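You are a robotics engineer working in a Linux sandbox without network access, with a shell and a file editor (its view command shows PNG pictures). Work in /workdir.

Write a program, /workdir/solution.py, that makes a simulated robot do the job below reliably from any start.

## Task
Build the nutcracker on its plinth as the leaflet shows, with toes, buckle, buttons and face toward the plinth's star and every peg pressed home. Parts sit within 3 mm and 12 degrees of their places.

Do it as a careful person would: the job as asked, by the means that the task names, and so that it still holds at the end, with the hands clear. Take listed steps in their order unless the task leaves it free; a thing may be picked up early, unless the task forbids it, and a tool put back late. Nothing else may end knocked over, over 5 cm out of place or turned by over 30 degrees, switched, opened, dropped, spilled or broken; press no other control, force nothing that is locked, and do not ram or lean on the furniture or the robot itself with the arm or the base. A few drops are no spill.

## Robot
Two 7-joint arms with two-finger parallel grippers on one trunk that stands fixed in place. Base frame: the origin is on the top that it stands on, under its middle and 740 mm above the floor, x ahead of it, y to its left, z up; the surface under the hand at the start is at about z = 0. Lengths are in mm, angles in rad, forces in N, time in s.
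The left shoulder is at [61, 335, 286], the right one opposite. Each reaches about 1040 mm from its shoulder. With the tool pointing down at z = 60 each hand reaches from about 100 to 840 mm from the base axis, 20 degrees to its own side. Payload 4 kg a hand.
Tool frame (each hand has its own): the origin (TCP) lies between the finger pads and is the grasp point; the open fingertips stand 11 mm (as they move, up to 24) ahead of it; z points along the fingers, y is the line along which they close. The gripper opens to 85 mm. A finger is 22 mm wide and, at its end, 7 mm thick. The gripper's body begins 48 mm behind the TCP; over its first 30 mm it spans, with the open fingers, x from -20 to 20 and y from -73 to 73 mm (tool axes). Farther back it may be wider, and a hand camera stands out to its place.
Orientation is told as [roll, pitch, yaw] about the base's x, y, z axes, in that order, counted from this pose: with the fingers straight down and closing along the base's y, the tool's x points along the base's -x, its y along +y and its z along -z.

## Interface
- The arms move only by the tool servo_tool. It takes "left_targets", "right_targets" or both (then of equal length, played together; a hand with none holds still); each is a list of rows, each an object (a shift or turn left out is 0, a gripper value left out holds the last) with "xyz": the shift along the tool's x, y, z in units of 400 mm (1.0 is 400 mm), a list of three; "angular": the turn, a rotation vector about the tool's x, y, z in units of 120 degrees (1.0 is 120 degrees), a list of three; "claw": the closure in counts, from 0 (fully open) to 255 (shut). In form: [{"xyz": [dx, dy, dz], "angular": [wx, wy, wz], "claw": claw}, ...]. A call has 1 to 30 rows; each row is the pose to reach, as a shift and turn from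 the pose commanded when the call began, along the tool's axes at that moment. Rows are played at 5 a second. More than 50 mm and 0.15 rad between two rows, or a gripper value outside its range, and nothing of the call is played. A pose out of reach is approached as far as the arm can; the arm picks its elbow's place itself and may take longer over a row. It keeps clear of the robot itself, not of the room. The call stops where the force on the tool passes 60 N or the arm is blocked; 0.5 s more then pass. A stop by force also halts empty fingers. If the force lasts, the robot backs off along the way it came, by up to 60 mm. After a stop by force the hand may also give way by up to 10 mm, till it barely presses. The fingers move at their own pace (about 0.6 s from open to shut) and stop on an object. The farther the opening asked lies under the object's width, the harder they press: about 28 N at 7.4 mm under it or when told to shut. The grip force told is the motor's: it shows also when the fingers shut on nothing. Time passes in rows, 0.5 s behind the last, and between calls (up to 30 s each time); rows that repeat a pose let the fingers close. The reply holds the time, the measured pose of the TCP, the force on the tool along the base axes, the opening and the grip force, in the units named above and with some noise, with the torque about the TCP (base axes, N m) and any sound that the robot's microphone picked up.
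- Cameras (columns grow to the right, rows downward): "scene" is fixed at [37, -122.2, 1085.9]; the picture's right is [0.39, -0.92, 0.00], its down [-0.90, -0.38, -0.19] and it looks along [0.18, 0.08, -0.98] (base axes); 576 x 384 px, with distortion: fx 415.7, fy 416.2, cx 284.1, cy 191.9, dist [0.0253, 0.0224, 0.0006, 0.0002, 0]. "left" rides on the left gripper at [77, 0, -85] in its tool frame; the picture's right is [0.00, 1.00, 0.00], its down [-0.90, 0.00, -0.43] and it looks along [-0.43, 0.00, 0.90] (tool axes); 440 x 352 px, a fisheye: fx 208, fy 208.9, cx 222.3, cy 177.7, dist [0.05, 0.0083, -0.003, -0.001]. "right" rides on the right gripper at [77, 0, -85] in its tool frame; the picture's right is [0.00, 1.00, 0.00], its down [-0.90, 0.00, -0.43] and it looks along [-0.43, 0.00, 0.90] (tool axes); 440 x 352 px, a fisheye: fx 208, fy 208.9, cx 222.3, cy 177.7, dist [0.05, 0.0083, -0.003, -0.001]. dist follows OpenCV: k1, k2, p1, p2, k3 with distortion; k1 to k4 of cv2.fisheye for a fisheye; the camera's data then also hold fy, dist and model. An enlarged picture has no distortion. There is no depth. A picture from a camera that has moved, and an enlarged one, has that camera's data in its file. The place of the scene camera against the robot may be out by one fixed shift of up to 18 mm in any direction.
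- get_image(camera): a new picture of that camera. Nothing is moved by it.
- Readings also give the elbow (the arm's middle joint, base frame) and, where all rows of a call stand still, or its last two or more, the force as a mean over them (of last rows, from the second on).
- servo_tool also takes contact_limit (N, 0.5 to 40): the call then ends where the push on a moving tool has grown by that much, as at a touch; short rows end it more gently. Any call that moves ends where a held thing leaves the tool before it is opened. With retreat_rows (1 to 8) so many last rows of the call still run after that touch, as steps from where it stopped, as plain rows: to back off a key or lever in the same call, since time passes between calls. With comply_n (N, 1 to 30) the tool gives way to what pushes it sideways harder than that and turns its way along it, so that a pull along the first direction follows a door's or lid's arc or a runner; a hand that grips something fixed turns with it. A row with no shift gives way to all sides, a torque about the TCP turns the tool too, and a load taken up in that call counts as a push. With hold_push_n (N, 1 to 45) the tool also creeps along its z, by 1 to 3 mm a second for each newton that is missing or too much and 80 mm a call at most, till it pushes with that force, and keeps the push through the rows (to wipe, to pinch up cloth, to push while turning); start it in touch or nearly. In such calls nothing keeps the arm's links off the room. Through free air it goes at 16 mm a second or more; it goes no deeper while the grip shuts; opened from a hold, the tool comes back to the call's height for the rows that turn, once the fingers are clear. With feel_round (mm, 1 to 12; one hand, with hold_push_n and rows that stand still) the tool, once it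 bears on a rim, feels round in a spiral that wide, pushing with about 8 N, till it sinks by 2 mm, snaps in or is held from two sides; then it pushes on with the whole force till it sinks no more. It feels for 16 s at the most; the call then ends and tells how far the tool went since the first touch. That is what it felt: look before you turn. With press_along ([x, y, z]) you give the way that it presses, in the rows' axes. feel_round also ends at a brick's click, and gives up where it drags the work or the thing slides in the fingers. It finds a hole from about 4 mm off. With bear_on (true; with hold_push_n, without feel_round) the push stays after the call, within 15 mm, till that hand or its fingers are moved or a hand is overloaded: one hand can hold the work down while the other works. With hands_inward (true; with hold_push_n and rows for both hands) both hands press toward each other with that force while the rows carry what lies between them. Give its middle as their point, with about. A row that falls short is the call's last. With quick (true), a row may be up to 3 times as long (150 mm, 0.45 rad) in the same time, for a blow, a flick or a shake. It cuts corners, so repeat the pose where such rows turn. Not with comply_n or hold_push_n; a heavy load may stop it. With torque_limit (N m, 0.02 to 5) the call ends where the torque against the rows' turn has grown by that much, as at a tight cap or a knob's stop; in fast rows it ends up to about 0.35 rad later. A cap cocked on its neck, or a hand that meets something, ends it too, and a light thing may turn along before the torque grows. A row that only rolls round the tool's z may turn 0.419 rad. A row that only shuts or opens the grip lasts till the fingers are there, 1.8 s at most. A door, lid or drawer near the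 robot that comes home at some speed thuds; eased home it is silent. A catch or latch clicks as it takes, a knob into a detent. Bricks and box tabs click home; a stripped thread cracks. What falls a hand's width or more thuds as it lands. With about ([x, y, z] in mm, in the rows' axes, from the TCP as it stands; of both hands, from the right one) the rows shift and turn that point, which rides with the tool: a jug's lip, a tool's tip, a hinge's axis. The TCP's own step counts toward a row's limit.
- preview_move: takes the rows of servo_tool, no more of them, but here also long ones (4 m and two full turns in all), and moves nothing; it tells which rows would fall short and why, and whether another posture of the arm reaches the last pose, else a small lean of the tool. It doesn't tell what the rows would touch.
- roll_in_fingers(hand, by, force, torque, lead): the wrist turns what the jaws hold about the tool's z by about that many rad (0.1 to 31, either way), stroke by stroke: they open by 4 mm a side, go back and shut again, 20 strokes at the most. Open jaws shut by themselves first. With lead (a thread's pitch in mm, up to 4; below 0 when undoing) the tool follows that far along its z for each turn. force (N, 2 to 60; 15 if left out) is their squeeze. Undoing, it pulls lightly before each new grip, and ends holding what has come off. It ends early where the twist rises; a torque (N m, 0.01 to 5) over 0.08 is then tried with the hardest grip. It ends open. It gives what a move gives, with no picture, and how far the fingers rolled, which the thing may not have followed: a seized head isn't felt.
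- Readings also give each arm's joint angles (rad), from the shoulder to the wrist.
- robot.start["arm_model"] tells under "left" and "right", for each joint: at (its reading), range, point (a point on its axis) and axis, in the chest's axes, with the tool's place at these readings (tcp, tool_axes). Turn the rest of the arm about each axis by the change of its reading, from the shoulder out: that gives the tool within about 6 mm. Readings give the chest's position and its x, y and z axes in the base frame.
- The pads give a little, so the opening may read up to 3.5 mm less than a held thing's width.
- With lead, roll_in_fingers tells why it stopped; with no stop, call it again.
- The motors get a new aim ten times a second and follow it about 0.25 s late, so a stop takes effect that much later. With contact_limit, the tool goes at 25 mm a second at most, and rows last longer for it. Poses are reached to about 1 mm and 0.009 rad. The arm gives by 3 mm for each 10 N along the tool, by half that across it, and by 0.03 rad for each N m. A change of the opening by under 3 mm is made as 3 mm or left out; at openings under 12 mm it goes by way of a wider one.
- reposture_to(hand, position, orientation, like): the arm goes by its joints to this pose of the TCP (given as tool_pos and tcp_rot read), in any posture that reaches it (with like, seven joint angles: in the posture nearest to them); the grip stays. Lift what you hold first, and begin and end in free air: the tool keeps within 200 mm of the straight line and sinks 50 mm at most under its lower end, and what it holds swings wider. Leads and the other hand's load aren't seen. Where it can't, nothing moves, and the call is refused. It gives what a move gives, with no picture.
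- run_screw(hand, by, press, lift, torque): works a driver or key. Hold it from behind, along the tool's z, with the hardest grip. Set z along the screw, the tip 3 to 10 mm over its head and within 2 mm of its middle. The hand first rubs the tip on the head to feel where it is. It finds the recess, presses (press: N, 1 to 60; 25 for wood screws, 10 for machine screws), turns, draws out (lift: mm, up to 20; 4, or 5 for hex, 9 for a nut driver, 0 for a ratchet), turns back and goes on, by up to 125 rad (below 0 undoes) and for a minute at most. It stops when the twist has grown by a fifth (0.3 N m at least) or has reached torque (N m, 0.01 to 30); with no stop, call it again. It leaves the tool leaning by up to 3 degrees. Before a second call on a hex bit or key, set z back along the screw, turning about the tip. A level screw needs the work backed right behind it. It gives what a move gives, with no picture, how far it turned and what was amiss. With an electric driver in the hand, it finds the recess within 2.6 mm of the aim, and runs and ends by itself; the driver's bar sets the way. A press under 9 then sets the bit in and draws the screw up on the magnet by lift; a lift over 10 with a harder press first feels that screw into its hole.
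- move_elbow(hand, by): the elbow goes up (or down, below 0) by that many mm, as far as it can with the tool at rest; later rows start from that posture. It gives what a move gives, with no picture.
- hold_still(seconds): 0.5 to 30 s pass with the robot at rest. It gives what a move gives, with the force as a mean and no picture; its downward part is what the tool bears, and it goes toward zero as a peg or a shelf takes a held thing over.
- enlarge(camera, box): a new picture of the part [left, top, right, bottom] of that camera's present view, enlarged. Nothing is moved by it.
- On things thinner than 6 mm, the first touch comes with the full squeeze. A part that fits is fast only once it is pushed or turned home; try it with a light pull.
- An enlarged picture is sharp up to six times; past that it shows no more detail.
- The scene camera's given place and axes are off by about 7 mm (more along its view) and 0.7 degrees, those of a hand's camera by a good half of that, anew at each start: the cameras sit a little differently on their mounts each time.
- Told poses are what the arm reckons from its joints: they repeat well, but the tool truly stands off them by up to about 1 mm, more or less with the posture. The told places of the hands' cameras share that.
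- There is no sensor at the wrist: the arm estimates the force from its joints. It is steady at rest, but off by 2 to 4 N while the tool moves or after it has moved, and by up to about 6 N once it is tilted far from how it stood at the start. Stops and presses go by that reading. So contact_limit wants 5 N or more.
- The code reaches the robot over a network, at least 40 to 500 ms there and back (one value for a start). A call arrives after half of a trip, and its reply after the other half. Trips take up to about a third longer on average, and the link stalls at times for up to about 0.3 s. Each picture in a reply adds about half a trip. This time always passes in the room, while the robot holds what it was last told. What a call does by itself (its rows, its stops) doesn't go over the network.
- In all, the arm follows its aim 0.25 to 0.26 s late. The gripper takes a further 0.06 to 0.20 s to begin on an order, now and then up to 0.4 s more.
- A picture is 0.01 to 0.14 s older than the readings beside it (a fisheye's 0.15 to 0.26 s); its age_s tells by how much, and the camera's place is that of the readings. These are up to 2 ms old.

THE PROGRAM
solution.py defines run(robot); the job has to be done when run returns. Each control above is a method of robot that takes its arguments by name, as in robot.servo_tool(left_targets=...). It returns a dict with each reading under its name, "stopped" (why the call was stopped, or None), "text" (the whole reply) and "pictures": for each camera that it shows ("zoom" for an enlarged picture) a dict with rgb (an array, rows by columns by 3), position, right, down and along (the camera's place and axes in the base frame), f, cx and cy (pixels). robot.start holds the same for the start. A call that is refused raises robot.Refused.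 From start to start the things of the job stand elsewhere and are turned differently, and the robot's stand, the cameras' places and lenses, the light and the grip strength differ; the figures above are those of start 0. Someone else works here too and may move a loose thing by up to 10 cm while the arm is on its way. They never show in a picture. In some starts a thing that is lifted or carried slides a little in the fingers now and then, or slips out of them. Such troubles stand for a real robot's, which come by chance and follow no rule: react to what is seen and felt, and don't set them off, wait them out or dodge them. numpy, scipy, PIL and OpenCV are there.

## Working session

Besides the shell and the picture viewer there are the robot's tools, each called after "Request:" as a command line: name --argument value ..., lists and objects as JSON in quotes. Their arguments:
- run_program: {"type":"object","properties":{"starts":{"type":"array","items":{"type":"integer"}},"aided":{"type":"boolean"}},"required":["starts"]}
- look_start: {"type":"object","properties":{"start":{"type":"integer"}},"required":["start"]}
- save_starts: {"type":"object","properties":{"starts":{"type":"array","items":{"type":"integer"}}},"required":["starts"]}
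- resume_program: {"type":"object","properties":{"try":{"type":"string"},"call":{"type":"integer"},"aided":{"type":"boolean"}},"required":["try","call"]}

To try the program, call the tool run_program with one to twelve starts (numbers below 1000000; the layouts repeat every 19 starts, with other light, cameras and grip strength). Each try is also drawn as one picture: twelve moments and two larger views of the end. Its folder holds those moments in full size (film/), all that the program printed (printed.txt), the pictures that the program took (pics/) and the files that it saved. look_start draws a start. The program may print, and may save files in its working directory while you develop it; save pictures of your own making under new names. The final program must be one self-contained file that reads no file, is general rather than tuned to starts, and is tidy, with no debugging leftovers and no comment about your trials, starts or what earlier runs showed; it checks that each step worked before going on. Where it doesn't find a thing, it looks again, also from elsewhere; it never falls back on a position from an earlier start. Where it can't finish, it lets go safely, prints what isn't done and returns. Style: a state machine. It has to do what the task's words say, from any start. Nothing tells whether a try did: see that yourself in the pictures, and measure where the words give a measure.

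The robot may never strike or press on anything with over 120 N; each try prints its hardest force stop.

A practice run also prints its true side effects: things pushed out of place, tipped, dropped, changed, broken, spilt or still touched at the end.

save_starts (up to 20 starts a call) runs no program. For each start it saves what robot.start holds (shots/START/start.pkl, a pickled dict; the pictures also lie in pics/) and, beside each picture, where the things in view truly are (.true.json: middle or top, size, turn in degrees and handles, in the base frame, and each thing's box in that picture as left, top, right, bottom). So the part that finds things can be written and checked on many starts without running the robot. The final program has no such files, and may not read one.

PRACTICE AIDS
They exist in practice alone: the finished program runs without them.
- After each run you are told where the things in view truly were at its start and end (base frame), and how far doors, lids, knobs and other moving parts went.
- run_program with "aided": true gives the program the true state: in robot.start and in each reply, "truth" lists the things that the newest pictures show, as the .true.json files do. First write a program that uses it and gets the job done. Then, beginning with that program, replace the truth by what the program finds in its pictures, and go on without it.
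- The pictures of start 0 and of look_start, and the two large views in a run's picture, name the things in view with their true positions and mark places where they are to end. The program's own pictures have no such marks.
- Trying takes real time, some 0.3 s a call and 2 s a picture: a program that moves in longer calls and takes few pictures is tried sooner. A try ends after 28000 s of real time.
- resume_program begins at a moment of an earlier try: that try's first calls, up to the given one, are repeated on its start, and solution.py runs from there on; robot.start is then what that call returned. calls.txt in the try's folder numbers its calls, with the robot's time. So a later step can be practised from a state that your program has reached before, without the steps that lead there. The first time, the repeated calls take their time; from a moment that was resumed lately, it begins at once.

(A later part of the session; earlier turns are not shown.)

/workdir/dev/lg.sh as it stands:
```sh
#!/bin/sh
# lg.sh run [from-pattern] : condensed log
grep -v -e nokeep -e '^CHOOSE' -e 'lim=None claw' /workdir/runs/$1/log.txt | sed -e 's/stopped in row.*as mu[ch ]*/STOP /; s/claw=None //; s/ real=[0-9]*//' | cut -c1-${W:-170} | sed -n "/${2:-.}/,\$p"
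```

```bash
cd /workdir/dev; cat p6_plan.py
```

```text
# ---------------------------------------------------------------- grasps

WIDE_SPARE, NARROW_SPARE = 13.0, 9.0    # how much wider than a part the hand opens
RAKE_LENGTH = 22.0                      # how far a part is drawn out of a narrow place
PEG_WIDTH = 8.0                         # a part pinched by its peg alone is apt to spring away
GRASP = np.dtype([("tool", float, (4, 4)), ("width", float), ("back", float), ("cost", float), ("aside", float),
                  ("family", int)])


def pad_holds(points, normals, trim, step):
    """Where the pads can hold a skin that is given in the tool's axes, with its small trimmings apart:
    the TCP's place, the width between the pads, how poor a hold it is, and the middle of the touch."""
    x, y, z = np.float32(points[np.abs(normals[:, 1]) > 0.4].T)
    slant_x, facing, slant_z = normals[np.abs(normals[:, 1]) > 0.4].T
    across, tip = (np.float32(a.reshape(-1, 1)) for a in np.meshgrid(
        np.arange(x.min() // 3 - 2, x.max() / 3 + 3) * 3, np.arange(z.min() + 4, z.max() + 24, step)))
    inside = np.minimum(11 - np.abs(x - across), 18.75 - np.abs(z - tip + 18.75))
    some = (inside > 1).sum(1) > 8
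    across, tip, inside = across[some], tip[some], inside[some]
    trimmed = (np.abs(trim[:, 0] - across) < 12) & (np.abs(trim[:, 2] - tip + 18.75) < 20)
    sides, costs = [], 0
    for side in (1, -1):
        face = np.where(inside > -1.5, side * y, -99).max(1)
        touch = np.float32((inside > 0.8) & (side * y > face[:, None] - 0.6) & (side * facing > 0.93))
        count, *sums = (touch @ np.c_[np.ones(len(x)), x, z, x * x + z * z, slant_x, slant_z]).T
        middle = np.transpose(sums[:2]) / (count[:, None] + 1e-9)
        spread = np.sqrt(np.maximum(sums[2] / (count + 1e-9) - np.sum(middle ** 2, 1), 0.01))
        proud = np.where(trimmed, side * trim[:, 1], -99).max(1, initial=-99) - face
        shallow = np.maximum(4 - np.sum(touch * inside, 1) / (count + 1e-9), 0)
        slope = np.maximum(np.hypot(*sums[3:]) / (count + 1e-9) - 0.06, 0)
        costs = costs + np.where(count > 2, 3.5 / (spread + 0.7) + 0.25 * np.maximum(proud - 1, 0) + 0.25 * shallow
                                 + (slope / 0.035) ** 2, np.inf)
        sides.append((face, middle, spread))
    (front, front_middle, front_spread), (rear, rear_middle, rear_spread) = sides
    costs[np.linalg.norm(front_middle - rear_middle, axis=1) > 1 + 0.4 * np.minimum(front_spread, rear_spread)] = np.inf
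    costs += np.linalg.norm(front_middle - np.c_[across, tip - 16], axis=1) / 40
    widths = np.clip(front + rear, 0, 85)
    middles = np.c_[front_middle[:, 0], (front - rear) / 2, front_middle[:, 1]]
    return np.c_[across, middles[:, 1], tip[:, 0] - fingertip(widths)], widths, costs, middles


@functools.lru_cache(None)
def pad_skin(shape):
    """Points and normals of a shape without its trimmings, and the trimmings' corners."""
    large = [solid for solid in shape.solids if solid.volume > 300 or solid.paint == PAINT["wood"]]
    trim = [solid.corners for solid in shape.solids if solid not in large]
    return *Shape(large).skin(1500)[:2], np.concatenate(trim + [np.zeros((0, 3))])


@functools.lru_cache(None)
def grasps_across(shape, way):
    """Tool poses in a shape's frame at which the hand holds it, closing level at this angle to its y axis."""
    (points, normals, trim), found = pad_skin(shape), []
    for tilt in range(-135, 136, 15):
        rot = turn_about("z", way) @ turn_about("y", tilt) @ FINGERS_DOWN
        places, widths, costs, middles = pad_holds(points @ rot, normals @ rot, trim @ rot, min(2.5, shape.radius / 15))
        costs += (np.linalg.norm((middles @ rot.T)[:, :2], axis=1) / 20) ** 2
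        fine = (costs < 5) & (widths < 85 - WIDE_SPARE) & ((widths > PEG_WIDTH + 1) | (shape is STAFF))
        if fine.any():
            grasps = np.zeros(fine.sum(), GRASP)
            grasps["tool"], grasps["width"] = pose_of(places[fine] @ rot.T, rot), widths[fine]
            x, _, z = (points @ rot).T
            nearest = np.where(np.abs(x - places[fine, :1]) < 16, z, np.inf).min(1)
            grasps["back"] = places[fine, 2] + fingertip(widths[fine]) + 12 - nearest
            grasps["cost"], grasps["family"] = costs[fine], tilt
            behind = balls_for(widths[fine])[:, hand_balls(0)[:, 3] > 7]
            found.append(grasps[gaps_at([Body(shape, np.eye(4))], grasps["tool"], behind) > 1])
    return np.concatenate(found + [np.zeros(0, GRASP)])


def grasps_for(part, rot):
    """The grasps on a part in this rotation at which the fingers close about level."""
    ways = np.arange(0, 180, 30 if part.symmetric else 15)
    if abs(rot[2, 2]) < 0.95:
        level = round(np.degrees(np.arctan2(rot[2, 1], rot[2, 0]))) % 180
        ways = np.unique(np.append(level + np.array([-20, 0, 20]), [] if part.symmetric else [0, 90]))
    found = []
    for way, flip in itertools.product(ways[np.abs((rot @ turn_about("z", ways))[:, 2, 1]) < 0.6], (0, 180)):
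        grasps = grasps_across(part.shape, 0 if part.symmetric else way).copy()
        grasps["tool"] = (pose_of(rot=turn_about("z", way * part.symmetric)) @ grasps["tool"]
                          @ pose_of(rot=turn_about("z", flip)))
        grasps["family"] += 1000 * len(found)
        camera_aside = np.linalg.norm((grasps["tool"] @ CAMERA_MOUNT)[:, :2, 3], axis=1)
        grasps["cost"] += np.maximum(50 - camera_aside, 0) / 40
        found.append(grasps[leaning(pose_of(rot=rot) @ grasps["tool"]) < 1.5])
    return np.concatenate(found)


def rough_grasps(body, raking=False):
    """Grasps from above at any yaw, round whatever of a lying part comes between the pads.
    For raking, which needs less of the part, the hand is wider and its first finger close behind the part."""
    points, found = carry(body.pose, body.shape.skin(700)[0]), []
    middle, radius = np.append(points[:, :2].mean(0), points[:, 2].min() + 4), body.shape.radius
    for yaw, lean in itertools.product(range(0, 360, 15), (0, -20, 20, -40, 40)):
        rot = turn_about("z", yaw) @ turn_about("y", lean) @ FINGERS_DOWN
        x, y, z = ((points - middle) @ rot).T
        for across in np.arange(-radius - 8, radius + 8, 3) if raking else np.arange(-4, 5) * radius / 8:
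            between = y[np.abs(x - across) < 12.5]
            if np.sum(np.abs(x - across) < 8) > (8 if raking else 50):
                width = min(np.ptp(between) + 12 * raking, 85)
                place = middle + rot @ (across, between.min() + width / 2 + 2.5 * raking, -fingertip(width))
                place[2] += abs(rot[2, 0]) * 11 - rot[2, 0] * across
                found.append((inverse(body.pose) @ pose_of(place, rot), width, 12 - z.min(),
                              abs(across) / radius * (2 if raking else 8) + width / 15, 0, len(found)))
    return np.array(found, GRASP)


def grasp_held(arm):
    """The grasp in which an arm holds its load, as a list of one."""
    x, _, z = carry(arm.grip, pad_skin(arm.load)[0]).T
    back = fingertip(arm.width) + 12 - z[np.abs(x) < 16].min(initial=0)
    return np.array([(inverse(arm.grip), arm.held_width, back, 0, 0, 0)], GRASP)


def leaning(tools):
    """What it costs to work with the fingers so far from straight down."""
    return (degrees_between(tools[..., :3, 2], -UP) / 70) ** 2


def close_costs(obstacles, poses, grasps, spare, rise=0.0, lenience=0.0):
    """What the tightness costs at these grasps on parts at these poses: shut, rising, opened and backing off."""
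    tools = poses @ grasps["tool"]
    gaps = np.where(leaning(tools) < 2.5, FAR, 0.0)
    stops = [(0, 0, up) for up in np.arange(0, rise + 1, 14)] + [(spare, share, 0) for share in (0, 0.35, 0.7, 1)]
    for wider, share, up in stops:
        k = np.nonzero(gaps > 1.5)[0]
        if len(k):
            there = shifted(backed(tools[k], grasps["back"][k] * share), UP * up)
            gaps[k] = np.minimum(gaps[k], gaps_at(obstacles, there, balls_for(grasps["width"][k] + wider)) + lenience)
    return tightness(gaps) + leaning(tools)


def tip_costs(obstacles, poses, grasps, spare):
    """The same, quickly, from the fingertips' corners alone."""
    tools, corners = poses @ grasps["tool"], np.ones((len(grasps), 4, 4))
    corners[..., 0], corners[..., 3] = (-10.5, -10.5, 10.5, 10.5), 0.6
    corners[..., 1] = (grasps["width"][:, None] + spare + 13) / 2 * (-1, 1, -1, 1)
    corners[..., 2] = fingertip(grasps["width"][:, None]) - 0.5
    return tightness(gaps_at(obstacles, tools, corners)) + leaning(tools)


def best_of_families(costs, families, count):
    """The numbers of the cheapest member of each family, for so many families."""
    order = np.argsort(costs)[:np.isfinite(costs).sum()]
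    return order[np.sort(np.unique(families[order], return_index=True)[1])][:count]


Way = collections.namedtuple("Way", "inner loaded empty joints cost")


def ways_to(arm, obstacles, shape, poses, grasps, spare, leads=0.0, lenience=0.0):
    """The arm's ways to grasps on parts at these poses: the tool's pose there and where it is
    in free air with the part and without it, the postures at all three, and the cost."""
    inner = poses @ grasps["tool"]
    loaded, loaded_gaps = arm.climb(obstacles, shifted(inner, leads),
                                    balls_for(grasps["width"], shape, inverse(grasps["tool"])))
    empty, empty_gaps = arm.climb(obstacles, backed(inner, grasps["back"] + 10), balls_for(grasps["width"] + spare))
    joints, costs = arm.postures(obstacles, inner, loaded, empty)
    costs += np.maximum(-inner[:, 1, 3] * arm.mirror[1], 0) / 150
    return Way(inner, loaded, empty, joints, costs + tightness(np.minimum(loaded_gaps, empty_gaps) + lenience) / 3)


def laid(shape, rot):
    """The pose in which a shape, so turned, touches the ground with its centre over the origin."""
    return pose_of(-rot @ shape.centre * (1, 1, 0) - UP * (shape.corners @ rot[2]).min(), rot)


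def toppling_to(shape, rot):
    """Poses on the ground, rolled about the shape's axis, from which it falls into this rotation."""
    rolls = [[laid(shape, rot @ turn_about("z", way * roll)) for roll in (0, 15, 30, 45, 55)] for way in (-1, 1)]
    return [poses[3] for poses in rolls if np.diff(carry(np.array(poses), shape.skin(200)[0].mean(0))[:, 2]).min() > 0.5]


Goal = collections.namedtuple("Goal", "pose lead cost seat")
Plan = collections.namedtuple("Plan", "cost arm grasp spare goal pick place")


def cheapest(plans):
    return min(filter(None, plans), key=lambda plan: plan.cost, default=None)


class Planner:
    """Chooses the hand, the grasp and the goal for a part, the idle arm taken to be parked."""

    def __init__(self, room):
        self.room, self.random, self.rests = room, np.random.default_rng(2), []

    def hopeful(self, costs, count):
        """The numbers of so many cheap candidates, with some chance for dearer ones."""
        return np.argsort(costs + self.random.random(len(costs)) * 2.5)[:min(count, np.isfinite(costs).sum())]

    def takeable(self, part, pose, obstacles, spare, count):
        """Grasps for which there is room on a part at a pose, and their costs.
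        Where room is short, the hand may stand to one side of a part that lies."""
        grasps = grasps_for(part, pose[:3, :3])
        if spare < WIDE_SPARE and abs(pose[2, 2]) < 0.95:
            grasps = np.tile(grasps, 3)
            grasps["aside"] = np.repeat((0, -4, 4), len(grasps) // 3)
            grasps["tool"] = shifted(grasps["tool"], grasps["tool"][:, :3, 1] * grasps["aside"][:, None])
            grasps["cost"] += np.abs(grasps["aside"]) / 4
        grasps = grasps[self.hopeful(grasps["cost"] + tip_costs(obstacles, pose, grasps, spare), count)]
        costs = grasps["cost"] + close_costs(obstacles, pose, grasps, spare)
        return grasps[np.isfinite(costs)], costs[np.isfinite(costs)]

    def seats(self, part):
        figure = self.room.figure.pose
        return [Goal(figure @ pose_of(seat, turn_about("z", spin)), figure[:3, :3] @ part.leads[0], 0.0, seat)
                for seat in part.seats for spin in (range(0, 360, 15) if part.symmetric else [0])]

    def free_spots(self, part, count):
        """Level places apart from each other, with room to lay a part down and take it again."""
        room, obstacles = self.room, self.room.obstacles([part.body])[1:]
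        spots = grid_over((170, 520), (-540, 540), 15).reshape(-1, 3)
        spots[:, 2] = room.top_under(spots)
        rim = spots[:, None] + ways_up(np.arange(0, 360, 30), [0])[0] * (min(part.shape.radius, 45) + 18)
        things = [body for body in obstacles if body not in room.boards]
        merits = (clearance(obstacles, rim + UP * (FAR + 10), 0) + np.minimum(clearance(things, spots[:, None], 0), FAR)
                  + np.minimum(clearance(things, rim, 0), 25) * 3 - 10 * np.ptp(room.top_under(rim), axis=1)
                  - np.linalg.norm(np.abs(spots) - (350, 170, 0), axis=1) / 10 + self.random.random(len(spots)) * 8)
        chosen = []
        while len(chosen) < count and merits.max() > 60:
            chosen.append(spots[merits.argmax()])
            merits[np.linalg.norm(spots - chosen[-1], axis=1) < 90] = 0
        return chosen

    def resting_places(self, part, arms):
        """Poses to lay a part down in so that it can be taken for its seat from where it comes to rest."""
        room, seats, goals = self.room, self.seats(part)[::4 if part.symmetric else 1], []
        obstacles, spots = room.obstacles([part.body]), self.free_spots(part, 5)
        turns = [rot for rot in [part.body.pose[:3, :3], *np.split(resting_turns(part.shape), 18)[0]]
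                 if abs(rot[2, 2]) < 0.45 or (part.shape is WAIST and rot[2, 2] > 0.99)]
        for rot in turns[:2 if part.symmetric else None]:
            lying = laid(part.shape, rot)
            grasps, costs = self.takeable(part, shifted(lying, (300, 0, 0)), [room.table], WIDE_SPARE, 600)
            onward = np.array([costs + close_costs(obstacles, seat.pose, grasps, NARROW_SPARE, seat.lead[2])
                               for seat in seats]).ravel()
            k, g = np.divmod(best_of_families(onward, np.tile(grasps["family"], len(seats)), 12), max(len(grasps), 1))
            if not len(g):
                continue
            seated = np.array([seat.pose for seat in seats])[k] @ grasps["tool"][g]
            onward = onward[k * len(grasps) + g] + [arm.postures(obstacles, seated)[1] for arm in arms]
            releases = [lying, *toppling_to(part.shape, rot)]
            for spot in spots:
                places = pose_of(spot, turn_about("z", np.arange(0, 360, 30)))
                tools = (places[:, None] @ lying @ grasps["tool"][g]).reshape(-1, 4, 4)
                taking = np.array([arm.postures(obstacles, tools)[1] for arm in arms]) + tightness(
                    gaps_at(obstacles, tools, hand_balls(50)[hand_balls(50)[:, 3] > 7]) - 5)
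                costs = (onward[:, None] + taking.reshape(len(arms), len(places), -1)).min((0, 2))
                goals += [Goal(place @ pose, UP * 12, 2 + cost + 2 * (pose is not lying), None)
                          for pose in releases for place, cost in zip(places, costs) if np.isfinite(cost)]
        return goals

    def choose(self, part, arm, goals, grasps, costs, spare=None):
        """The cheapest plan for an arm to bring a part to a goal by one of these grasps, or None.
        Without a spare opening, the part is in the hand already."""
        grasps, costs = grasps[np.isfinite(costs)], costs[np.isfinite(costs)]
        if not len(grasps) or not goals:
            return None
        obstacles, lenience = self.room.obstacles([part.body]), 0.0 if spare else 2.0
        around, pick = obstacles + arm.other.bodies(arm.other.parked[1]), None
        poses, leads, extras = (np.array(column) for column in list(zip(*goals))[:3])

        def picks(chosen):
            return ways_to(arm, around, part.shape, part.body.pose, grasps[chosen], spare)

        hopes = costs
        if spare:
            firsts = best_of_families(costs, grasps["family"], len(grasps))
            by_family = dict(zip(grasps["family"][firsts], np.minimum(picks(firsts).cost, 10)))
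            hopes = costs + [by_family[family] for family in grasps["family"]]
        g, k = (index.ravel() for index in np.indices((len(grasps), len(goals))))
        tilts = np.einsum("kd,gd->gk", poses[:, 2, :3], grasps["tool"][:, :3, 2]).ravel()
        pairs = self.hopeful(hopes[g] + extras[k] + 1.5 * tilts + 20 * np.maximum(tilts - 0.3, 0), 9000)
        g, k = g[pairs], k[pairs]
        hopes = hopes[g] + extras[k] + arm.chain.reach_costs(poses[k] @ grasps["tool"][g])
        pairs = self.hopeful(hopes, 4000)
        g, k = g[pairs], k[pairs]
        close = close_costs(obstacles, poses[k], grasps[g], NARROW_SPARE, leads[0, 2], lenience)
        pairs = best_of_families(hopes[pairs] + close, grasps["family"][g] * len(goals) + k, 200)
        if not len(pairs):
            return None
        g, k = g[pairs], k[pairs]
        place = ways_to(arm, around, part.shape, poses[k], grasps[g], NARROW_SPARE, leads[k], lenience)
        costs = costs[g] + extras[k] + close[pairs] + place.cost
        if spare:
            taken, index = np.unique(g, return_inverse=True)
            pick = Way(*(column[index] for column in picks(taken)))
            costs += pick.cost + (WIDE_SPARE - spare) / 5
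        n = costs.argmin()
        pick, place = (way and Way(*(column[n] for column in way)) for way in (pick, place))
        return Plan(costs[n], arm, grasps[g[n]], spare, goals[k[n]], pick, place) if np.isfinite(costs[n]) else None

    def plan(self, part, arms):
        """Straight to the seat if that is easy, else by way of laying the part down, or None."""
        plans, obstacles, holding = [], self.room.obstacles([part.body]), [arm for arm in arms if arm.load]
        self.rests = self.rests if holding else []
        for direct, enough in ((True, 8), (False, 14)):
            if not direct and not self.rests:
                self.rests = self.resting_places(part, arms)
            goals = self.seats(part) if direct else self.rests
            plans += [self.choose(part, arm, goals, grasp_held(arm), np.zeros(1)) for arm in holding]
            for spare in () if holding else (WIDE_SPARE, NARROW_SPARE):
                if not any(plan and plan.cost < enough for plan in plans):
                    grasps, costs = self.takeable(part, part.body.pose, obstacles, spare, 4000)
                    plans += [self.choose(part, arm, goals, grasps, costs, spare) for arm in arms]
            if any(plan and plan.cost < 10 for plan in plans):
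                break
        self.rests = self.rests if any(plans) else []
        return cheapest(plans)

    def freeing(self, part, arms, raking=False):
        """For a part in a place where no proper grasp suits: a plan that only takes it anyhow,
        or that rakes it toward more room along the tool's y axis, or None."""
        body, grasps = part.body, rough_grasps(part.body, raking)
        obstacles, grasps = self.room.obstacles([body]), grasps[grasps["width"] < 85 - NARROW_SPARE]
        costs = grasps["cost"] + close_costs(obstacles, body.pose, grasps, NARROW_SPARE)
        grasps, costs = grasps[np.isfinite(costs)], costs[np.isfinite(costs)]
        if raking and len(grasps):
            raked = shifted(body.pose, RAKE_LENGTH * (body.pose @ grasps["tool"])[:, :3, 1])
            points = carry(raked, body.shape.skin(40)[0])
            rims = [thing for thing in obstacles if carry(thing.pose, thing.shape.corners)[:, 2].max() > points[..., 2].min() + 5]
            costs += close_costs(obstacles, raked, grasps, NARROW_SPARE) + np.maximum(
                35 - clearance(rims, points[:, :, None], 0), 0).mean(1) / 1.5
        return cheapest([self.choose(part, arm, [Goal(body.pose, UP, 0.0, None)], grasps, costs, NARROW_SPARE)
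                         for arm in arms])

    def putting_away(self, part, arm):
        """A plan to lower what a hand holds onto any free spot, the fingers down, or None."""
        tools, balls = pose_of(rot=turn_about("z", np.arange(0, 360, 30)) @ FINGERS_DOWN), arm.balls()
        reach = (balls[:, 2] + balls[:, 3]).max() + 3
        goals = [Goal(shifted(tool, spot + UP * reach) @ arm.grip, UP, 0.0, None)
                 for spot in self.free_spots(part, 8) for tool in tools]
        return self.choose(part, arm, goals, grasp_held(arm), np.zeros(1))

    def pressing(self, part, arm, opening):
        """The cost of putting an arm's fingertips on a part's crown, the tool's pose there,
        that in free air above, and the postures at both."""
        leans = [0] if part.crown_peg else [0, -15, 15]
        turns = (turn_about("z", np.arange(0, 360, 15))[:, None] @ turn_about("y", leans) @ FINGERS_DOWN).reshape(-1, 3, 3)
        tips = turns @ (0, 3.5 if part.shape in (PLUME, STAFF) else 0, fingertip(part.crown_peg))
        inner = pose_of(carry(part.body.pose, part.crown) - tips, turns)
        obstacles, balls = self.room.obstacles([part.body]), balls_for(np.full(len(inner), opening))
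        around = obstacles + arm.other.bodies(arm.other.parked[1])
        outer, gaps = arm.climb(around + [part.body], shifted(inner, UP * 15), balls)
        joints, costs = arm.postures(around, inner, outer)
        costs += (tightness(np.minimum(gaps, gaps_at(obstacles, shifted(inner, -UP * 6), balls) + 3))
                  + 60 * leaning(inner) + 0.15 * np.abs(joints[:, 1] - arm.joints).sum(1)
                  + part.crown_peg * (turns[:, :, 1] @ self.room.figure.pose[:3, 0]) ** 2)
        best = costs.argmin()
        return costs[best], inner[best], outer[best], joints[best]
```

```bash
cd /workdir/dev; cat p7_job.py
```

```text
# ---------------------------------------------------------------- the job

SETBACKS_ALLOWED = 14       # for each part
SURVEY_SPOTS = ((470, 420), (470, 110), (160, 130), (160, 480))     # for the left hand; mirrored for the right
ALL_ROUND = np.arange(0, 360, 20)
PECKS = [np.vstack([np.zeros(3), ways_up(np.arange(first, 360, 90), [0])[0] * aside])     # where a peg feels
         for first, aside in ((0, 1.1), (45, 1.2), (0, 2.2), (45, 2.2))]                  # for its hole, round by round
LOOSE_FORCES = 5, 8, 12, 12         # the most that a part is pushed with, in the grip and then press by press,
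SNAP_FORCES = 22, 28, 38, 45        # if it sits loosely and if it snaps home


class Job:
    """The state machine. Each state is a method that returns the next state, or raises a Setback."""

    def __init__(self, robot):
        self.link = Link(robot)
        self.arms = left, right = [Arm(self.link, hand) for hand in HANDS]
        left.other, right.other = right, left
        self.room = Room(self.arms)
        self.planner, self.random = Planner(self.room), np.random.default_rng(3)
        self.part = self.arm = self.plan = self.seat = self.spot = None
        self.surveys = self.setbacks = self.presses = self.snaps_before = 0
        self.views = []
        self.surveyed = self.helping = False

    def run(self):
        state = self.survey
        while state and self.setbacks < SETBACKS_ALLOWED:
            try:
                state = state()
            except Setback as setback:
                print(f"{self.part.name if self.part else 'survey'}: {setback}")
                self.setbacks += 1
                state = functools.partial(self.recover, setback)
        self.finish()

    # ---- means that the states share

    def around(self, arm):
        return self.room.obstacles() + arm.other.bodies() + arm.other.held()

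    def park(self, arm):
        if arm.parked and gap_between(arm.pose, arm.parked[0])[0] > 5:
            self.helping = False
            arm.travel(self.around(arm), *arm.parked)

    def park_both(self):
        """Parks the arms as far as that can be done; one may have to wait for the other."""
        for arm in self.arms * 2:
            with contextlib.suppress(Setback):
                self.park(arm)

    def travel(self, arm, pose, joints, later=()):
        """Moves an arm through the air. An idle arm that is in its way, now or in later postures, goes first."""
        other, postures = arm.other, np.array([joints, *later])
        if not other.load and min(gaps_at(other.bodies(), arm.chain.forward(postures)[0], arm.balls()).min(),
                                  arm.chain.limb_gaps(other.bodies(), postures).min() + 15) < 30:
            self.park(other)
        try:
            arm.travel(self.around(arm), pose, joints)
        except NoWay:
            if other.load:
                raise
            self.park(other)
            arm.travel(self.around(arm), pose, joints)

    def photograph(self, arm, point, radius):
        return arm.photograph(point, radius).develop(self.room.scene() + arm.held() + arm.other.held(),
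                                                     self.room.usual_cast)

    def station(self, arm, point, offsets, costs, subject=None, others=None):
        """Brings an arm's camera to look at a point, from the best of these offsets."""
        room, parked = self.room, arm.other.bodies(arm.other.parked[1])
        hiders = room.obstacles([room.table, subject]) + (others or arm.other.bodies())
        obstacles = room.obstacles() + (others or (arm.other.bodies() + arm.other.held() if arm.other.load else parked))
        self.travel(arm, *arm.vantage(obstacles, hiders, point, offsets, costs))

    def looks(self, arm, point, radius, distance, elevations, subject=None, unlike=(), along=(0, 0, 0)):
        """Pictures of a point from about these elevations, as many as can be had: each from another side
        than the rest and the views that they are to be unlike, and by choice along a line."""
        views = []
        for wanted in elevations:
            ways, _, elevation = ways_up(ALL_ROUND, np.clip(wanted + np.array([-10, 0, 10, 25]), 15, 88))
            costs = np.abs(elevation - wanted) / 20 + self.random.random(len(ways)) * 0.2 - 2.5 * np.abs(ways @ along)
            for view in [*unlike, *views]:
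                costs += np.maximum(65 - degrees_between(ways, view.eye - point), 0) / 12
            with contextlib.suppress(Setback):
                self.station(arm, point, ways * distance, costs, subject)
                views.append(self.photograph(arm, point, radius))
        return views

    def arm_for(self, point):
        """The arm on a point's side, unless it holds something."""
        arm = self.arms[int(point[1] < 0)]
        return arm.other if arm.load else arm

    def calibrate(self, arm):
        """Finds how the camera sits on its hand, from views of the plinth. Returns the change."""
        figure = self.room.figure
        views = self.looks(arm, figure.centre, 100, 250, (50, 50, 85, 50))
        plinth = Body(figure.shape, figure.pose)
        found, _, twist = fit(views, [plinth], [(5, 5, 1, 0.1, 0.1, 2)], self.room.scene([figure]),
                              (12, 8, 5, 3, 2, 1, 0.6), mount_slack=(5, 0.6))
        if np.sum(found[0, :, 0] > 0.4 * found[0, :, 1]) < 3:
            raise FigureLost("the plinth does not show as it should")
        change = pose_of(twist[:3], turn(twist[3:]))
        arm.mount, arm.calibrated, figure.pose = arm.mount @ change, True, plinth.pose
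        return change

    def goal(self, lead=(0, 0, 0)):
        """The tool's pose that puts the held part this far from its seat."""
        return self.room.figure.pose @ shifted(self.spot, lead) @ inverse(self.arm.grip)

    def offset(self, pose):
        """Where a part at this pose is, counted from its seat, and by how many degrees it is turned from it."""
        seat = self.room.figure.pose @ self.spot
        pose = spun_like(pose, seat) if self.part.symmetric else pose
        return (pose[:3, 3] - seat[:3, 3]) @ self.room.figure.pose[:3, :3], gap_between(pose, seat)[1]

    def height(self):
        """How far the held part is over its seat."""
        return self.offset(self.arm.pose @ self.arm.grip)[0][2]

    def seated(self):
        """Whether the part stands in its seat, home or not."""
        off, turned = self.offset(self.part.body.pose)
        return np.hypot(*off[:2]) < 5 and turned < 10 and abs(off[2]) < self.part.peg_length - 1

    def snapped(self):
        return self.link.snaps > self.snaps_before

    def push(self, home):
        crown = carry(self.room.figure.pose @ self.spot, self.part.crown)
        self.arm.push(home, crown, (SNAP_FORCES if self.part.snaps else LOOSE_FORCES)[self.presses])
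        self.arm.relax()

    def call_helper(self, postures):
        """Brings the idle hand's camera to see the seat from the side, clear of the working arm in these postures.
        The staff is seen along the line of the pads, about which it can swing."""
        arm, part, self.helping = self.arm, self.part, False
        point = carry(self.room.figure.pose @ self.spot, UP * (85 if part.shape is STAFF else 8))
        ghosts = arm.bodies() + arm.held() + [body for joints in postures for body in arm.bodies(joints)]
        tool = arm.chain.forward(postures[0])[0]
        ways, _, elevations = ways_up(ALL_ROUND, (15, 25, 35, 45, 55))
        costs = (np.abs(elevations - 25) / 20 + np.maximum(ways[:, 1] * arm.mirror[1], 0)
                 + ((degrees_between(ways, (tool @ arm.mount)[:3, 3] - point) - 90) / 32) ** 2
                 + 8 * (part.shape is STAFF) * (1 - (unit(ways * (1, 1, 0)) @ tool[:3, 1]) ** 2))
        distances = np.array([[210], [280], [360], [450]])
        with contextlib.suppress(Setback):
            self.station(arm.other, point, (ways * distances[:, None]).reshape(-1, 3),
                         (costs + np.abs(distances - 260) / 130).ravel(), part.body, ghosts)
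            self.helping = True
            if arm.other.width < 80:
                arm.other.open_to(85)

    def gauge(self, pose):
        """The pose of the part, expected at this one near its seat, as both cameras show it with the figure."""
        seat, part = self.room.figure.pose @ self.spot, self.part
        ends = np.concatenate([carry(pose, part.shape.corners), carry(seat, [(0, 0, -35)])])
        point = (ends.min(0) + ends.max(0)) / 2
        radius = np.linalg.norm(ends - point, axis=1).max() + 20
        views = [self.photograph(self.arm, point, radius)]
        if self.helping:
            tip_only = part.shape is STAFF and part.held
            views.append(self.photograph(self.arm.other, *((carry(pose, UP * 15), 100) if tip_only else (point, radius))))
        return self.room.gauge(part, pose, views)

    def gauge_held(self):
        """Measures the held part at the figure. Returns by how much it has moved in the hand (mm, degrees)."""
        arm = self.arm
        pose = self.gauge(arm.pose @ arm.grip)
        if pose is None:
            raise Setback("it does not show in the hand")
        before, arm.grip = arm.grip, inverse(arm.pose) @ pose
        return gap_between(*(grip @ pose_of(self.part.shape.centre) for grip in (before, arm.grip)))

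    def approach(self, plan):
        """Puts the open hand round the part as planned, after a last look at it from the way in."""
        room, part, arm, self.arm = self.room, self.part, plan.arm, plan.arm
        arm.open_to(plan.grasp["width"] + plan.spare)
        self.travel(arm, plan.pick.empty, plan.pick.joints[2], plan.pick.joints)
        arm.enter(backed(plan.pick.inner, plan.grasp["back"] + 10))
        view, scene = self.photograph(arm, part.body.centre, part.shape.radius + 20), room.scene([part.body])
        pose = room.follow(part, part.body.pose, [view], scene)
        sight = unit(part.body.centre - view.eye)
        if pose is None or np.linalg.norm(np.cross(carry(pose, part.shape.centre) - part.body.centre, sight)) > 4:
            raise Setback("it has moved")
        before = part.body.pose
        fit(self.views[1:] + [view, copy.copy(view)], [part.body], [(2, 2, 2, 2, 2, 2)], scene, (3, 2, 1, 0.6), (0.5, 0.1))
        part.body.pose = spun_like(part.body.pose, before) if part.symmetric else part.body.pose
        arm.enter(part.body.pose @ plan.grasp["tool"])

    def let_go(self):
        """Opens the hand and leaves the part where it is."""
        arm, part = self.arm, self.part
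        grasp = grasp_held(arm)[0]
        part.body, part.held, arm.load = arm.held()[0], False, None
        away = backed(arm.aim, grasp["back"] + 10)
        arm.way_back = [arm.climb(self.around(arm), away[None], balls_for([grasp["width"] + NARROW_SPARE]))[0][0], away]
        arm.open_to(grasp["width"] + NARROW_SPARE)
        arm.withdraw()

    def put_away(self):
        """Lowers the held part onto a free spot, or where it is, and lets go."""
        plan = self.planner.putting_away(self.part, self.arm)
        if plan:
            with contextlib.suppress(NoWay):
                self.travel(self.arm, plan.place.loaded, plan.place.joints[1], plan.place.joints)
        self.arm.slide(shifted(self.arm.aim, -UP * 400), 5, contact_limit=7)
        self.let_go()

    # ---- states

    def survey(self):
        """Looks over the whole table and finds the plinth, the boards and the leaflet."""
        room, views = self.room, {}
        self.surveys, self.surveyed, self.helping = self.surveys + 1, False, False
        self.park_both()
        for arm in self.arms:
            arm.floor = TALL_HEIGHT
            arm.parked = arm.parked or arm.vantage(room.obstacles(), [], arm.mirror * (330, 400, 0),
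                                                   ways_up((150, 180, 210), (70, 80))[0] * 520, np.zeros(6))
        for arm in self.arms:
            spots = np.c_[SURVEY_SPOTS + self.random.normal(0, 40, (4, 2)) * (self.surveys > 1), np.zeros(4)]
            views[arm] = [view for spot in spots * arm.mirror if not arm.load
                          for view in self.looks(arm, spot, 270, 480, [78 if self.surveys % 2 else 62])]
        self.views = sum(views.values(), [])
        if len(self.views) < 3:
            raise Setback("the table cannot be looked over")
        if not room.figure:
            room.measure_table(self.views)
        if not room.find_figure(self.views):
            raise FigureLost("the plinth was not found")
        room.find_furniture(self.views)
        if not room.leaflet or len(room.boards) < 2:
            raise FigureLost("the boards and the leaflet were not all found")
        room.presume_staff()
        for arm in self.arms:
            arm.floor = LOOSE_HEIGHT
        for arm in self.arms[::-1]:
            change = np.eye(4) if arm.calibrated else self.calibrate(arm)
            for view in views[arm]:
                view.pose = view.pose @ change
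        return self.take_stock

    def take_stock(self):
        """Looks over the boards and finds the loose parts."""
        room = self.room
        for board in room.boards:
            self.views += self.looks(self.arm_for(board.centre), board.centre * (1, 1, 0) + UP * 40, 190, 400, (52, 52))
            room.refit_board(board, self.views)
        room.find_parts(self.views, [part for part in room.parts if not part.home and not part.held])
        self.surveyed = True
        return self.choose

    def choose(self):
        """Takes up the first part that is not home."""
        part = self.room.next_part()
        if part is not self.part:
            self.part, self.setbacks, self.snaps_before = part, 0, self.link.snaps
        return part and (self.inspect if part.held else self.locate)

    def locate(self):
        """Looks closely at the part till its pose is certain, and at what lies next to it."""
        room, part, self.helping = self.room, self.part, False
        if not part.body:
            part.not_at = []
            raise Setback("it was not found")
        centre, size = part.body.centre, part.shape.radius
        arm, distance = self.arm_for(centre), 200 + size
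        self.arm, self.presses = arm, 0
        self.views, margin = self.looks(arm, centre, size + 105, distance + 30, [65], part.body), None
        trial = self.views and room.best_trial(part, self.views, centre, 125, 0.5)
        part.body = trial.body if trial else part.body
        for _ in range(3 if trial else 0):
            front = part.body.pose[:3, 1] * (not part.symmetric)
            self.views += self.looks(arm, part.body.centre, size + 35, distance, [50], part.body, self.views, front)
            margin = room.pin_down(part, self.views, part.body.centre, 40)
            if margin is None or margin > 700:
                break
        if margin is None:
            part.body, part.not_at = None, part.not_at[-1:] + [centre]
            raise Setback("it is not where it was seen")
        for self.seat in part.seats:
            self.spot = pose_of(self.seat)
            if self.seated():
                return self.verify
        near = [other for other in room.parts if other is not part and not other.home and (
            not other.body or np.linalg.norm(other.body.centre - centre) < 190)]
        room.update_about(self.views, near, centre)
        return self.pick

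    def pick(self):
        """Takes the part and lifts it into free air."""
        part, proper = self.part, self.planner.plan(self.part, self.arms)
        plan = proper if proper and proper.cost < 16 else self.planner.freeing(part, self.arms) or proper
        if not plan:
            return self.rake
        arm, grasp = plan.arm, plan.grasp
        self.approach(plan)
        arm.open_to(0)
        if not max(grasp["width"] - 5 if plan is proper else 0, 3) < arm.width < grasp["width"] + 3:
            arm.open_to(grasp["width"] + plan.spare)
            raise Setback("the fingers did not close on it")
        arm.load, arm.held_width, part.held = part.shape, arm.width + np.clip(grasp["width"] - arm.width, 1, 3.5), True
        arm.grip = inverse(arm.pose) @ part.body.pose
        arm.grip[1, 3] = inverse(grasp["tool"])[1, 3] + grasp["aside"]
        top = arm.climb(self.around(arm), arm.aim[None], arm.balls()[None])[0][0]
        arm.way_back = [top]
        arm.go(shifted(arm.aim, UP * 14), 4)
        arm.go(top, 12)
        arm.way_back = []
        return self.inspect if plan is proper else self.set_aside

    def rake(self):
        """Slowly draws the part out of a narrow place with one finger, to take it where there is room."""
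        plan = self.planner.freeing(self.part, self.arms, raking=True)
        if not plan:
            raise Setback("no grasp suits")
        arm = plan.arm
        self.setbacks += 1
        self.approach(plan)
        arm.slide(shifted(arm.aim, arm.aim[:3, 1] * RAKE_LENGTH), 2, contact_limit=7)
        arm.way_back += [backed(arm.aim, plan.grasp["back"] + 10), shifted(arm.aim, arm.aim[:3, 1] * -2)]
        arm.withdraw()
        return self.locate

    def inspect(self):
        """Measures how the part sits in the hand."""
        arm, part = self.arm, self.part
        held = arm.held()[0]
        pose = self.room.follow(part, held.pose, [self.photograph(arm, held.centre, part.shape.radius + 15)],
                                self.room.scene())
        if pose is not None:
            arm.grip = inverse(arm.pose) @ pose
        return self.carry

    def carry(self):
        """Brings the part over its seat, or over a place to lay it down."""
        arm = self.arm
        self.plan = plan = self.planner.plan(self.part, self.arms)
        if not plan:
            return self.set_aside
        if plan.goal.seat:
            self.seat, self.spot = plan.goal.seat, inverse(self.room.figure.pose) @ plan.goal.pose
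            self.call_helper(plan.place.joints)
        self.travel(arm, plan.place.loaded, plan.place.joints[1], plan.place.joints)
        return self.align if plan.goal.seat else self.lay_down

    def lay_down(self):
        """Lays the part down to take it anew."""
        arm, inner = self.arm, self.plan.place.inner
        self.setbacks += 1
        arm.enter(shifted(inner, self.plan.goal.lead))
        arm.slide(shifted(inner, -UP * 1.5), 2, contact_limit=6)
        arm.relax()
        self.let_go()
        return self.locate

    def set_aside(self):
        """Puts the part down anyhow, to take it anew."""
        self.setbacks += 1
        self.put_away()
        return self.locate

    def align(self):
        """Lowers the part to just over its seat, measuring on the way."""
        arm, figure = self.arm, self.room.figure.pose
        if not self.helping:
            self.call_helper(self.plan.place.joints)
        slid, turned = self.gauge_held()
        if slid > 6 or turned > 8 or gap_between(figure, self.room.figure.pose)[0] > 8:
            self.setbacks += 1
            return self.carry
        for lead in self.part.leads:
            arm.enter(self.goal(lead))
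            for _ in range(3):
                self.gauge_held()
                off, turned = self.offset(arm.pose @ arm.grip)
                if np.linalg.norm((off - lead)[:2]) > 7:
                    raise Setback("it has slid in the hand")
                arm.enter(self.goal(lead))
                if np.linalg.norm(off - lead) < 2 and turned < 2:
                    break
        return self.insert

    def insert(self):
        """Feels for the hole with the peg, and pushes the part home as far as the grip will.
        A peg that has been pushed in is never pulled back, as the figure would come along."""
        arm, length = self.arm, self.part.peg_length
        arm.way_back.append(self.goal(UP * (length + 4)))
        for asides in PECKS:
            for aside in asides:
                arm.slide(self.goal(aside + UP * (length + 3)), 4, contact_limit=9)
                for _ in range(2):
                    if self.height() > length + 0.5:
                        arm.slide(self.goal(aside), 2, contact_limit=7)
                if self.height() < length - (2.3 if self.part.snaps else 5):
                    self.push(self.goal(aside))
                    self.let_go()
                    return self.verify
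                arm.slide(self.goal(aside + UP * (length + 3)), 4)
            self.gauge_held()
        raise Setback("the peg does not find its hole")

    def verify(self):
        """Looks whether the part is home."""
        part = self.part
        if not self.helping:
            self.call_helper([self.arm.joints])
        pose = self.gauge(part.body.pose)
        if pose is not None:
            part.body.pose = pose
        if not self.snapped() and (pose is None or not self.seated()):
            raise Setback("it does not stand in its seat")
        off, turned = self.offset(part.body.pose)
        proud, askew = pose is not None and off[2] > 1.2, part.crown_peg and turned > 6 and self.presses < 3
        if askew or ((proud and not self.presses) if self.snapped() else proud or (part.snaps and self.presses < 2)):
            return self.press
        self.room.fix(part, self.seat)
        return self.choose

    def press(self):
        """Presses the part home with the fingertips, which hold a leg by its upper peg and turn it straight."""
        part, opening = self.part, self.part.crown_peg and self.part.crown_peg + NARROW_SPARE
        if self.presses == len(SNAP_FORCES) - 1:
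            raise Setback("it does not go home")
        self.presses += 1
        choices = [(*self.planner.pressing(part, arm, opening), arm) for arm in (self.arm, self.arm.other)]
        cost, inner, outer, joints, arm = min(choices, key=lambda choice: choice[0] + 3 * (choice[-1] is not self.arm))
        if np.isinf(cost):
            raise Setback("there is no room to press it")
        self.arm, self.helping, home = arm, self.helping and arm is self.arm, self.room.figure.pose @ self.spot
        arm.open_to(opening)
        self.travel(arm, outer, joints[1], joints)
        arm.enter(shifted(inner, UP * 3))
        arm.way_back.append(arm.aim)
        arm.open_to(0)
        straight = spun_like(part.body.pose, home)
        self.push(shifted(straight @ inverse(part.body.pose) @ inner, carry(home, part.crown) - carry(straight, part.crown)))
        arm.open_to(opening)
        arm.withdraw()
        part.body.pose = home
        return self.verify

    def recover(self, setback):
        """Brings the hands back into free air and takes the work up again from what is known."""
        part = self.part
        for arm in self.arms:
            arm.withdraw()
            if arm.emptied():
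                centre = arm.held()[0].centre
                part.body.pose = shifted(part.body.pose, (centre - part.body.centre) * (1, 1, 0))
                arm.load, part.held = None, False
        if isinstance(setback, FigureLost) or not self.surveyed or not part.body:
            return self.survey
        return self.set_aside if part.held and self.setbacks % 5 == 4 else self.choose

    def finish(self):
        """Leaves the hands empty and clear, and tells what is not done."""
        for arm in self.arms:
            with contextlib.suppress(Setback):
                arm.withdraw()
                if arm.load:
                    self.put_away()
        self.park_both()
        undone = [part.name for part in self.room.parts if not part.home]
        print("Not done: " + ", ".join(undone) if undone else "The nutcracker is built.")


def run(robot):
    Job(robot).run()
```

```bash
cd /workdir/dev; W=170 ./lg.sh 020_start37 | grep -n -i -e plume -e setback -e 'fell' | head -60; cat ../runs/020_start37/printed.txt | head -40
```

```text
154:   bent arm [648.4 221.6  17.5] tilt 95; head [502.3 456.8  18.5] tilt 92; hat [ 120.7 -232.8   19.8] tilt 88; plume [ 164.8 -277.5    9.4] tilt 84; staff [ 382.1 -347.7 
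161:   bent arm [ 695.9 -524.8   30.2] tilt 20; head [502.5 455.7  18.7] tilt 92; hat [ 120.5 -232.9   20.4] tilt 89; plume [ 164.3 -278.3    9.3] tilt 89; staff [ 381.5 -347
167:   bent arm [ 366.6 -174.5   55.8] tilt 1; head [500.7 455.   20.1] tilt 95; hat [ 120.5 -233.2   20.4] tilt 88; plume [ 164.5 -278.2    8.6] tilt 83; staff [ 382.2 -348.
242:LOCATE plume #954 t=1672
244:PICK plume #962 t=1688
246:RECOVER plume #971 t=1716 the hand fell short
247:LOCATE plume #972 t=1718
249:PICK plume #983 t=1741
251:RECOVER plume #990 t=1760 the hand fell short
252:LOCATE plume #991 t=1762
254:PICK plume #1001 t=1781
256:RECOVER plume #1010 t=1809 the hand fell short
257:LOCATE plume #1011 t=1811
259:PICK plume #1021 t=1833
261:RECOVER plume #1029 t=1854 the hand fell short
262:LOCATE plume #1030 t=1856
264:PICK plume #1039 t=1870
266:RECOVER plume #1046 t=1890 the hand fell short
267:LOCATE plume #1047 t=1892
269:PICK plume #1056 t=1907
271:RECOVER plume #1063 t=1927 the hand fell short
272:LOCATE plume #1064 t=1929
274:PICK plume #1073 t=1946
276:RECOVER plume #1082 t=1972 the hand fell short
277:LOCATE plume #1083 t=1974
279:PICK plume #1093 t=1995
281:RECOVER plume #1100 t=2014 the hand fell short
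282:LOCATE plume #1101 t=2016
284:PICK plume #1112 t=2037
286:RECOVER plume #1120 t=2060 the hand fell short
287:LOCATE plume #1121 t=2062
289:PICK plume #1130 t=2078
291:RECOVER plume #1137 t=2097 the hand fell short
292:LOCATE plume #1138 t=2099
294:PICK plume #1148 t=2118
296:RECOVER plume #1156 t=2140 the hand fell short
297:LOCATE plume #1157 t=2142
299:PICK plume #1166 t=2159
301:RECOVER plume #1173 t=2180 the hand fell short
302:LOCATE plume #1174 t=2182
304:PICK plume #1183 t=2197
306:RECOVER plume #1190 t=2218 the hand fell short
307:LOCATE plume #1191 t=2219
309:PICK plume #1201 t=2238
311:FINISH plume #1209 t=2260
bent arm: it is not where it was seen
bent arm: it is not where it was seen
bent arm: it is not where it was seen
plume: the hand fell short
plume: the hand fell short
plume: the hand fell short
plume: the hand fell short
plume: the hand fell short
plume: the hand fell short
plume: the hand fell short
plume: the hand fell short
plume: the hand fell short
plume: the hand fell short
plume: the hand fell short
plume: the hand fell short
plume: the hand fell short
plume: the hand fell short
Not done: plume, staff
```

```bash
cd /workdir/dev; cat hooks.py | head -120
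```

```text
# ======== dev hooks
import time,pickle,traceback,os
np.set_printoptions(precision=1,suppress=True,linewidth=200)
_L=open('log.txt','w'); _S=dict(n=0,calls=0,job=None,t0=time.time()); _DUMP=[]
def log(*a): print(*a,file=_L,flush=True)
def _overlay(view,bodies,others=[]):
    im=view.rgb.copy()
    for b,c in zip(bodies,[(0,255,255),(255,0,255),(255,255,0)]*9):
        P=visible_edges(view,b,[o for o in bodies if o is not b]+others,2.0)[0]
        for u in view.project(carry(b.pose,P)): cv2.circle(im,(int(u[0]*16),int(u[1]*16)),9,c,-1,cv2.LINE_AA,4)
    return im
def _save(tag,views,bodies,others=[]):
    _S['n']+=1; name=f"o{_S['n']:03d}_{tag}.jpg".replace(' ','_')
    cv2.imwrite(name,np.hstack([_overlay(v,bodies,others) for v in views])[...,::-1],[1,88]); return name[:4]
def _wrap(cls,name,after=None,before=None):
    f=getattr(cls,name)
    def g(*a,**k):
        if before: before(*a,**k)
        r=f(*a,**k)
        if after: after(r,*a,**k)
        return r
    g.__name__=name; setattr(cls,name,g)
_call=Link.call
def call(self,control,**k):
    _S['calls']+=1
    try: r=_call(self,control,**k)
    except Setback as e:
        _S['calls']-=1; log('   REFUSED',e,np.round(self.readings.get(k.get('hand','left')+'_joint angles'),2).tolist(),np.round(k.get('like',0),2).tolist(),np.round(k.get('position',0)).tolist()); raise
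    h=k.get('hand') or k.get('camera') or ('left' if 'left_targets' in k else 'right')
    for t in r.get('truth') or []: _S[t['name']]=t
    if control=='servo_tool':
        rows=k[h+'_targets']
        if not _S.get('push') and (r['stopped'] or r.get('heard') or 'claw' in rows[0] or k.get('contact_limit',9)!=9):
            j=_S['job']; a=[a for a in j.arms if a.hand==h][0]; off=''
            if a.load and j.spot is not None and 'claw' not in rows[0]: off=j.offset(a.pose@a.grip)[0]
            log(f"    #{_S['calls']} {h[0]} lim={k.get('contact_limit')} claw={rows[0].get('claw')} w={r[h+'_grip_width']} F={np.array(r[h+'_force'])} off={off} {str(r['stopped'] or '')[:70]} {r.get('heard') or ''}")
        if _S.get('push'): _S['push'].append(f"{(Arm.pose.fget(_S['job'].arm)[2,3]-_S['home'][2,3]):.1f}/{r[h+'_force'][2]:.0f}{r.get('heard') or ''}{'!' if r['stopped'] else ''}")
    elif r.get('stopped') or r.get('heard'): log(f"    #{_S['calls']} {control} {r.get('stopped')} {r.get('heard')}")
    return r
Link.call=call
for _n in 'survey take_stock choose locate pick rake inspect carry lay_down set_aside align insert verify press recover finish'.split():
    def _b(job,*a,_n=_n): _S['job']=job; log(f"{_n.upper()} {job.part.name if job.part else ''} #{_S['calls']} t={job.link.readings['t']:.0f} real={time.time()-_S['t0']:.0f}",*a)
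    _wrap(Job,_n,before=_b)
def _d(b): return f"{b.centre} tilt {degrees_between(b.pose[:3,2],UP):.0f}"
_wrap(Room,'find_parts',lambda r,room,views,parts:[log('  ',room.extent.ravel(),'figure',room.figure.pose[:3,3],[b.centre for b in room.boards]),log('  ','; '.join(f"{p.name} {_d(p.body) if p.body else None}" for p in parts)),[_save('survey',views[k:k+4],room.scene()[4:],room.scene()[:4]) for k in range(0,len(views),4)]])
_wrap(Job,'calibrate',lambda r,job,arm:log('   mount',(inverse(CAMERA_MOUNT)@arm.mount)[:3,3],job.room.figure.pose[:3,3]))
def _dump(tag,room,part,views,**k):
    if DUMP:
        B=lambda b:(b.shape.bulks,[(s.corners,s.paint) for s in b.shape.solids],b.pose) if b.shape not in _NAMED else (_NAMED[b.shape],b.pose)
        pickle.dump(dict(tag=tag,part=part.name,views=[dict(rgb=v.rgb,f=v.f,cx=v.middle[0],cy=v.middle[1],pose=v.pose,hiders=[B(b) for b in v.hiders]) for v in views],cast=room.usual_cast,
          scene=[B(b) for b in room.scene([room.figure,part.body])],figure=B(room.figure),**k),open(f"d{_S['n']+1:03d}.pkl",'wb'))
_NAMED={v:k for k,v in globals().items() if isinstance(v,Shape)}
_judge=judge
def judge(*a,**k):
    t=_judge(*a,**k); _S.setdefault('trials',[]).append(t); return t
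def _tr():
    T=_S.pop('trials',[]); b=max(T,key=lambda t:t.score) if T else None
    return f"first {T[0].share:.2f}/{T[0].quality:.1f}"+(f" best[{[t is b for t in T].index(True)}] {b.share:.2f}/{b.quality:.1f}" if len(T)>1 else '') if T else ''
_wrap(Room,'pin_down',lambda r,room,part,views,*a:log('   pin',_save('pin_'+part.name,views,[part.body],room.scene([part.body])),r and round(r,0),_d(part.body),_tr()),before=lambda room,part,views,*a:[_S.pop('trials',0),_dump('pin',room,part,views,pose=part.body.pose)])
_follow=Room.follow
def follow(room,part,pose,views,scene):
    _S.pop('trials',0)
    if not _S.get('ing'): _dump('follow',room,part,views,pose=pose)
    r=_follow(room,part,pose,views,scene); c=pose_of(part.shape.centre)
    _S['fol']=f"{_tr()} moved {np.array(gap_between(r@c,pose@c)) if r is not None else None}"
    if not _S.get('ing'): log('   follow',_save('follow_'+part.name,views,[Body(part.shape,pose if r is None else r)],scene),_S['fol'])
    return r
Room.follow=follow
_gauge=Room.gauge
def gauge(room,part,pose,views):
    _S['ing']=True; r=None; f0=room.figure.pose; _dump('gauge',room,part,views,pose=pose); _S['fol']=''
    try: r=_gauge(room,part,pose,views); return r
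    finally:
        _S['ing']=False; o=_S['job'].offset(r) if r is not None else None
        log('   gauge',_save('gauge_'+part.name,views,[Body(part.shape,pose if r is None else r),room.figure],room.scene([room.figure,part.body])),o and f'off {o[0]} {o[1]:.1f}',f'fig {(room.figure.pose-f0)[:3,3]}',_S['fol'])
Room.gauge=gauge
def _pl(p,*a,**k):
    if not p: return log('   plan None')
    g=p.grasp; log(f"   plan {p.arm.hand[0]} c={p.cost:.1f} g={g['cost']:.1f} w={g['width']:.0f}+{p.spare} as={g['aside']:.0f} at={g['tool'][:3,3]} lean {degrees_between(p.pick.inner[:3,2],-UP) if p.pick else -1:.0f}/{degrees_between(p.place.inner[:3,2],-UP):.0f} {p.goal.seat or p.goal.pose[:3,3]}")
_wrap(Planner,'plan',_pl); _wrap(Planner,'freeing',_pl)
_wrap(Arm,'push',lambda r,arm,home,*a:log(' '.join(_S.pop('push')),'side',((arm.pose-home)[:3,3]@_S['job'].room.figure.pose[:3,:3])[:2],'F',arm.force),before=lambda arm,home,*a:_S.update(push=[f"    push #{_S['calls']}"],home=home))
def _mine(o): return (isinstance(o,type) or callable(o) and hasattr(o,'__code__')) and globals().get(getattr(o,'__name__','')) is o
class _P(pickle.Pickler):
    def persistent_id(s,o): return _NAMED.get(o) if isinstance(o,Shape) else o.__name__ if _mine(o) else 'robot' if o is _S['job'].link.robot else 'none' if isinstance(o,View) and not _S.get('kv') else None
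    def reducer_override(s,o):
        if isinstance(o,tuple) and hasattr(o,'_fields'): return type(o),tuple(o)
        if _mine(type(o)): return _new,(type(o),),{k:(v if k!='_skins' else {}) for k,v in o.__dict__.items() if k not in('smooth','chances') and not callable(v)}
        return NotImplemented
def _new(c): return c.__new__(c)
def _keep(name):
    def keep(job,*a):
        _S['job']=job; job.link.readings.pop('pictures',None)
        with open(f"state{_S['calls']}_{name}.pkl",'wb') as f: _P(f).dump(job)
        if name==STOP_AT: raise SystemError('stop')
    return keep
for _n in 'choose pick carry align insert verify press'.split(): _wrap(Job,_n,before=_keep(_n))
def _keep_views(room,views,parts):
    _S['kv']=True; _S['job'].link.readings.pop('pictures',None)
    with open(f"stock{_S['calls']}.pkl",'wb') as f: _P(f).dump(_S['job'])
    _S['kv']=False
_wrap(Room,'find_parts',before=_keep_views)
def _resume(robot):
    class U(pickle.Unpickler):
        def persistent_load(s,i): return robot if i=='robot' else None if i=='none' else globals()[i]
    job=U(open(RESUME,'rb')).load(); n,name=RESUME.split('state')[-1][:-4].split('_',1); _S['calls']=int(n); job.views=[]; job.surveyed=True
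    first=[getattr(job,name)]; job.survey=lambda: first.pop()() if first else Job.survey(job)
    return job
def run(robot):
    job=_resume(robot) if RESUME else Job(robot)
    try: job.run()
    except SystemError: pass
    except Exception: log(traceback.format_exc()); print(traceback.format_exc()[-900:])
    log('END t',job.link.readings['t'],'real',round(time.time()-_S['t0']),'calls',_S['calls'],'cpu',round(time.process_time()),'rss',__import__('resource').getrusage(0).ru_maxrss//1024,os.getcwd(),os.cpu_count(),os.path.exists('/workdir/runs'))
DUMP=True
RESUME=None
STOP_AT=None
```

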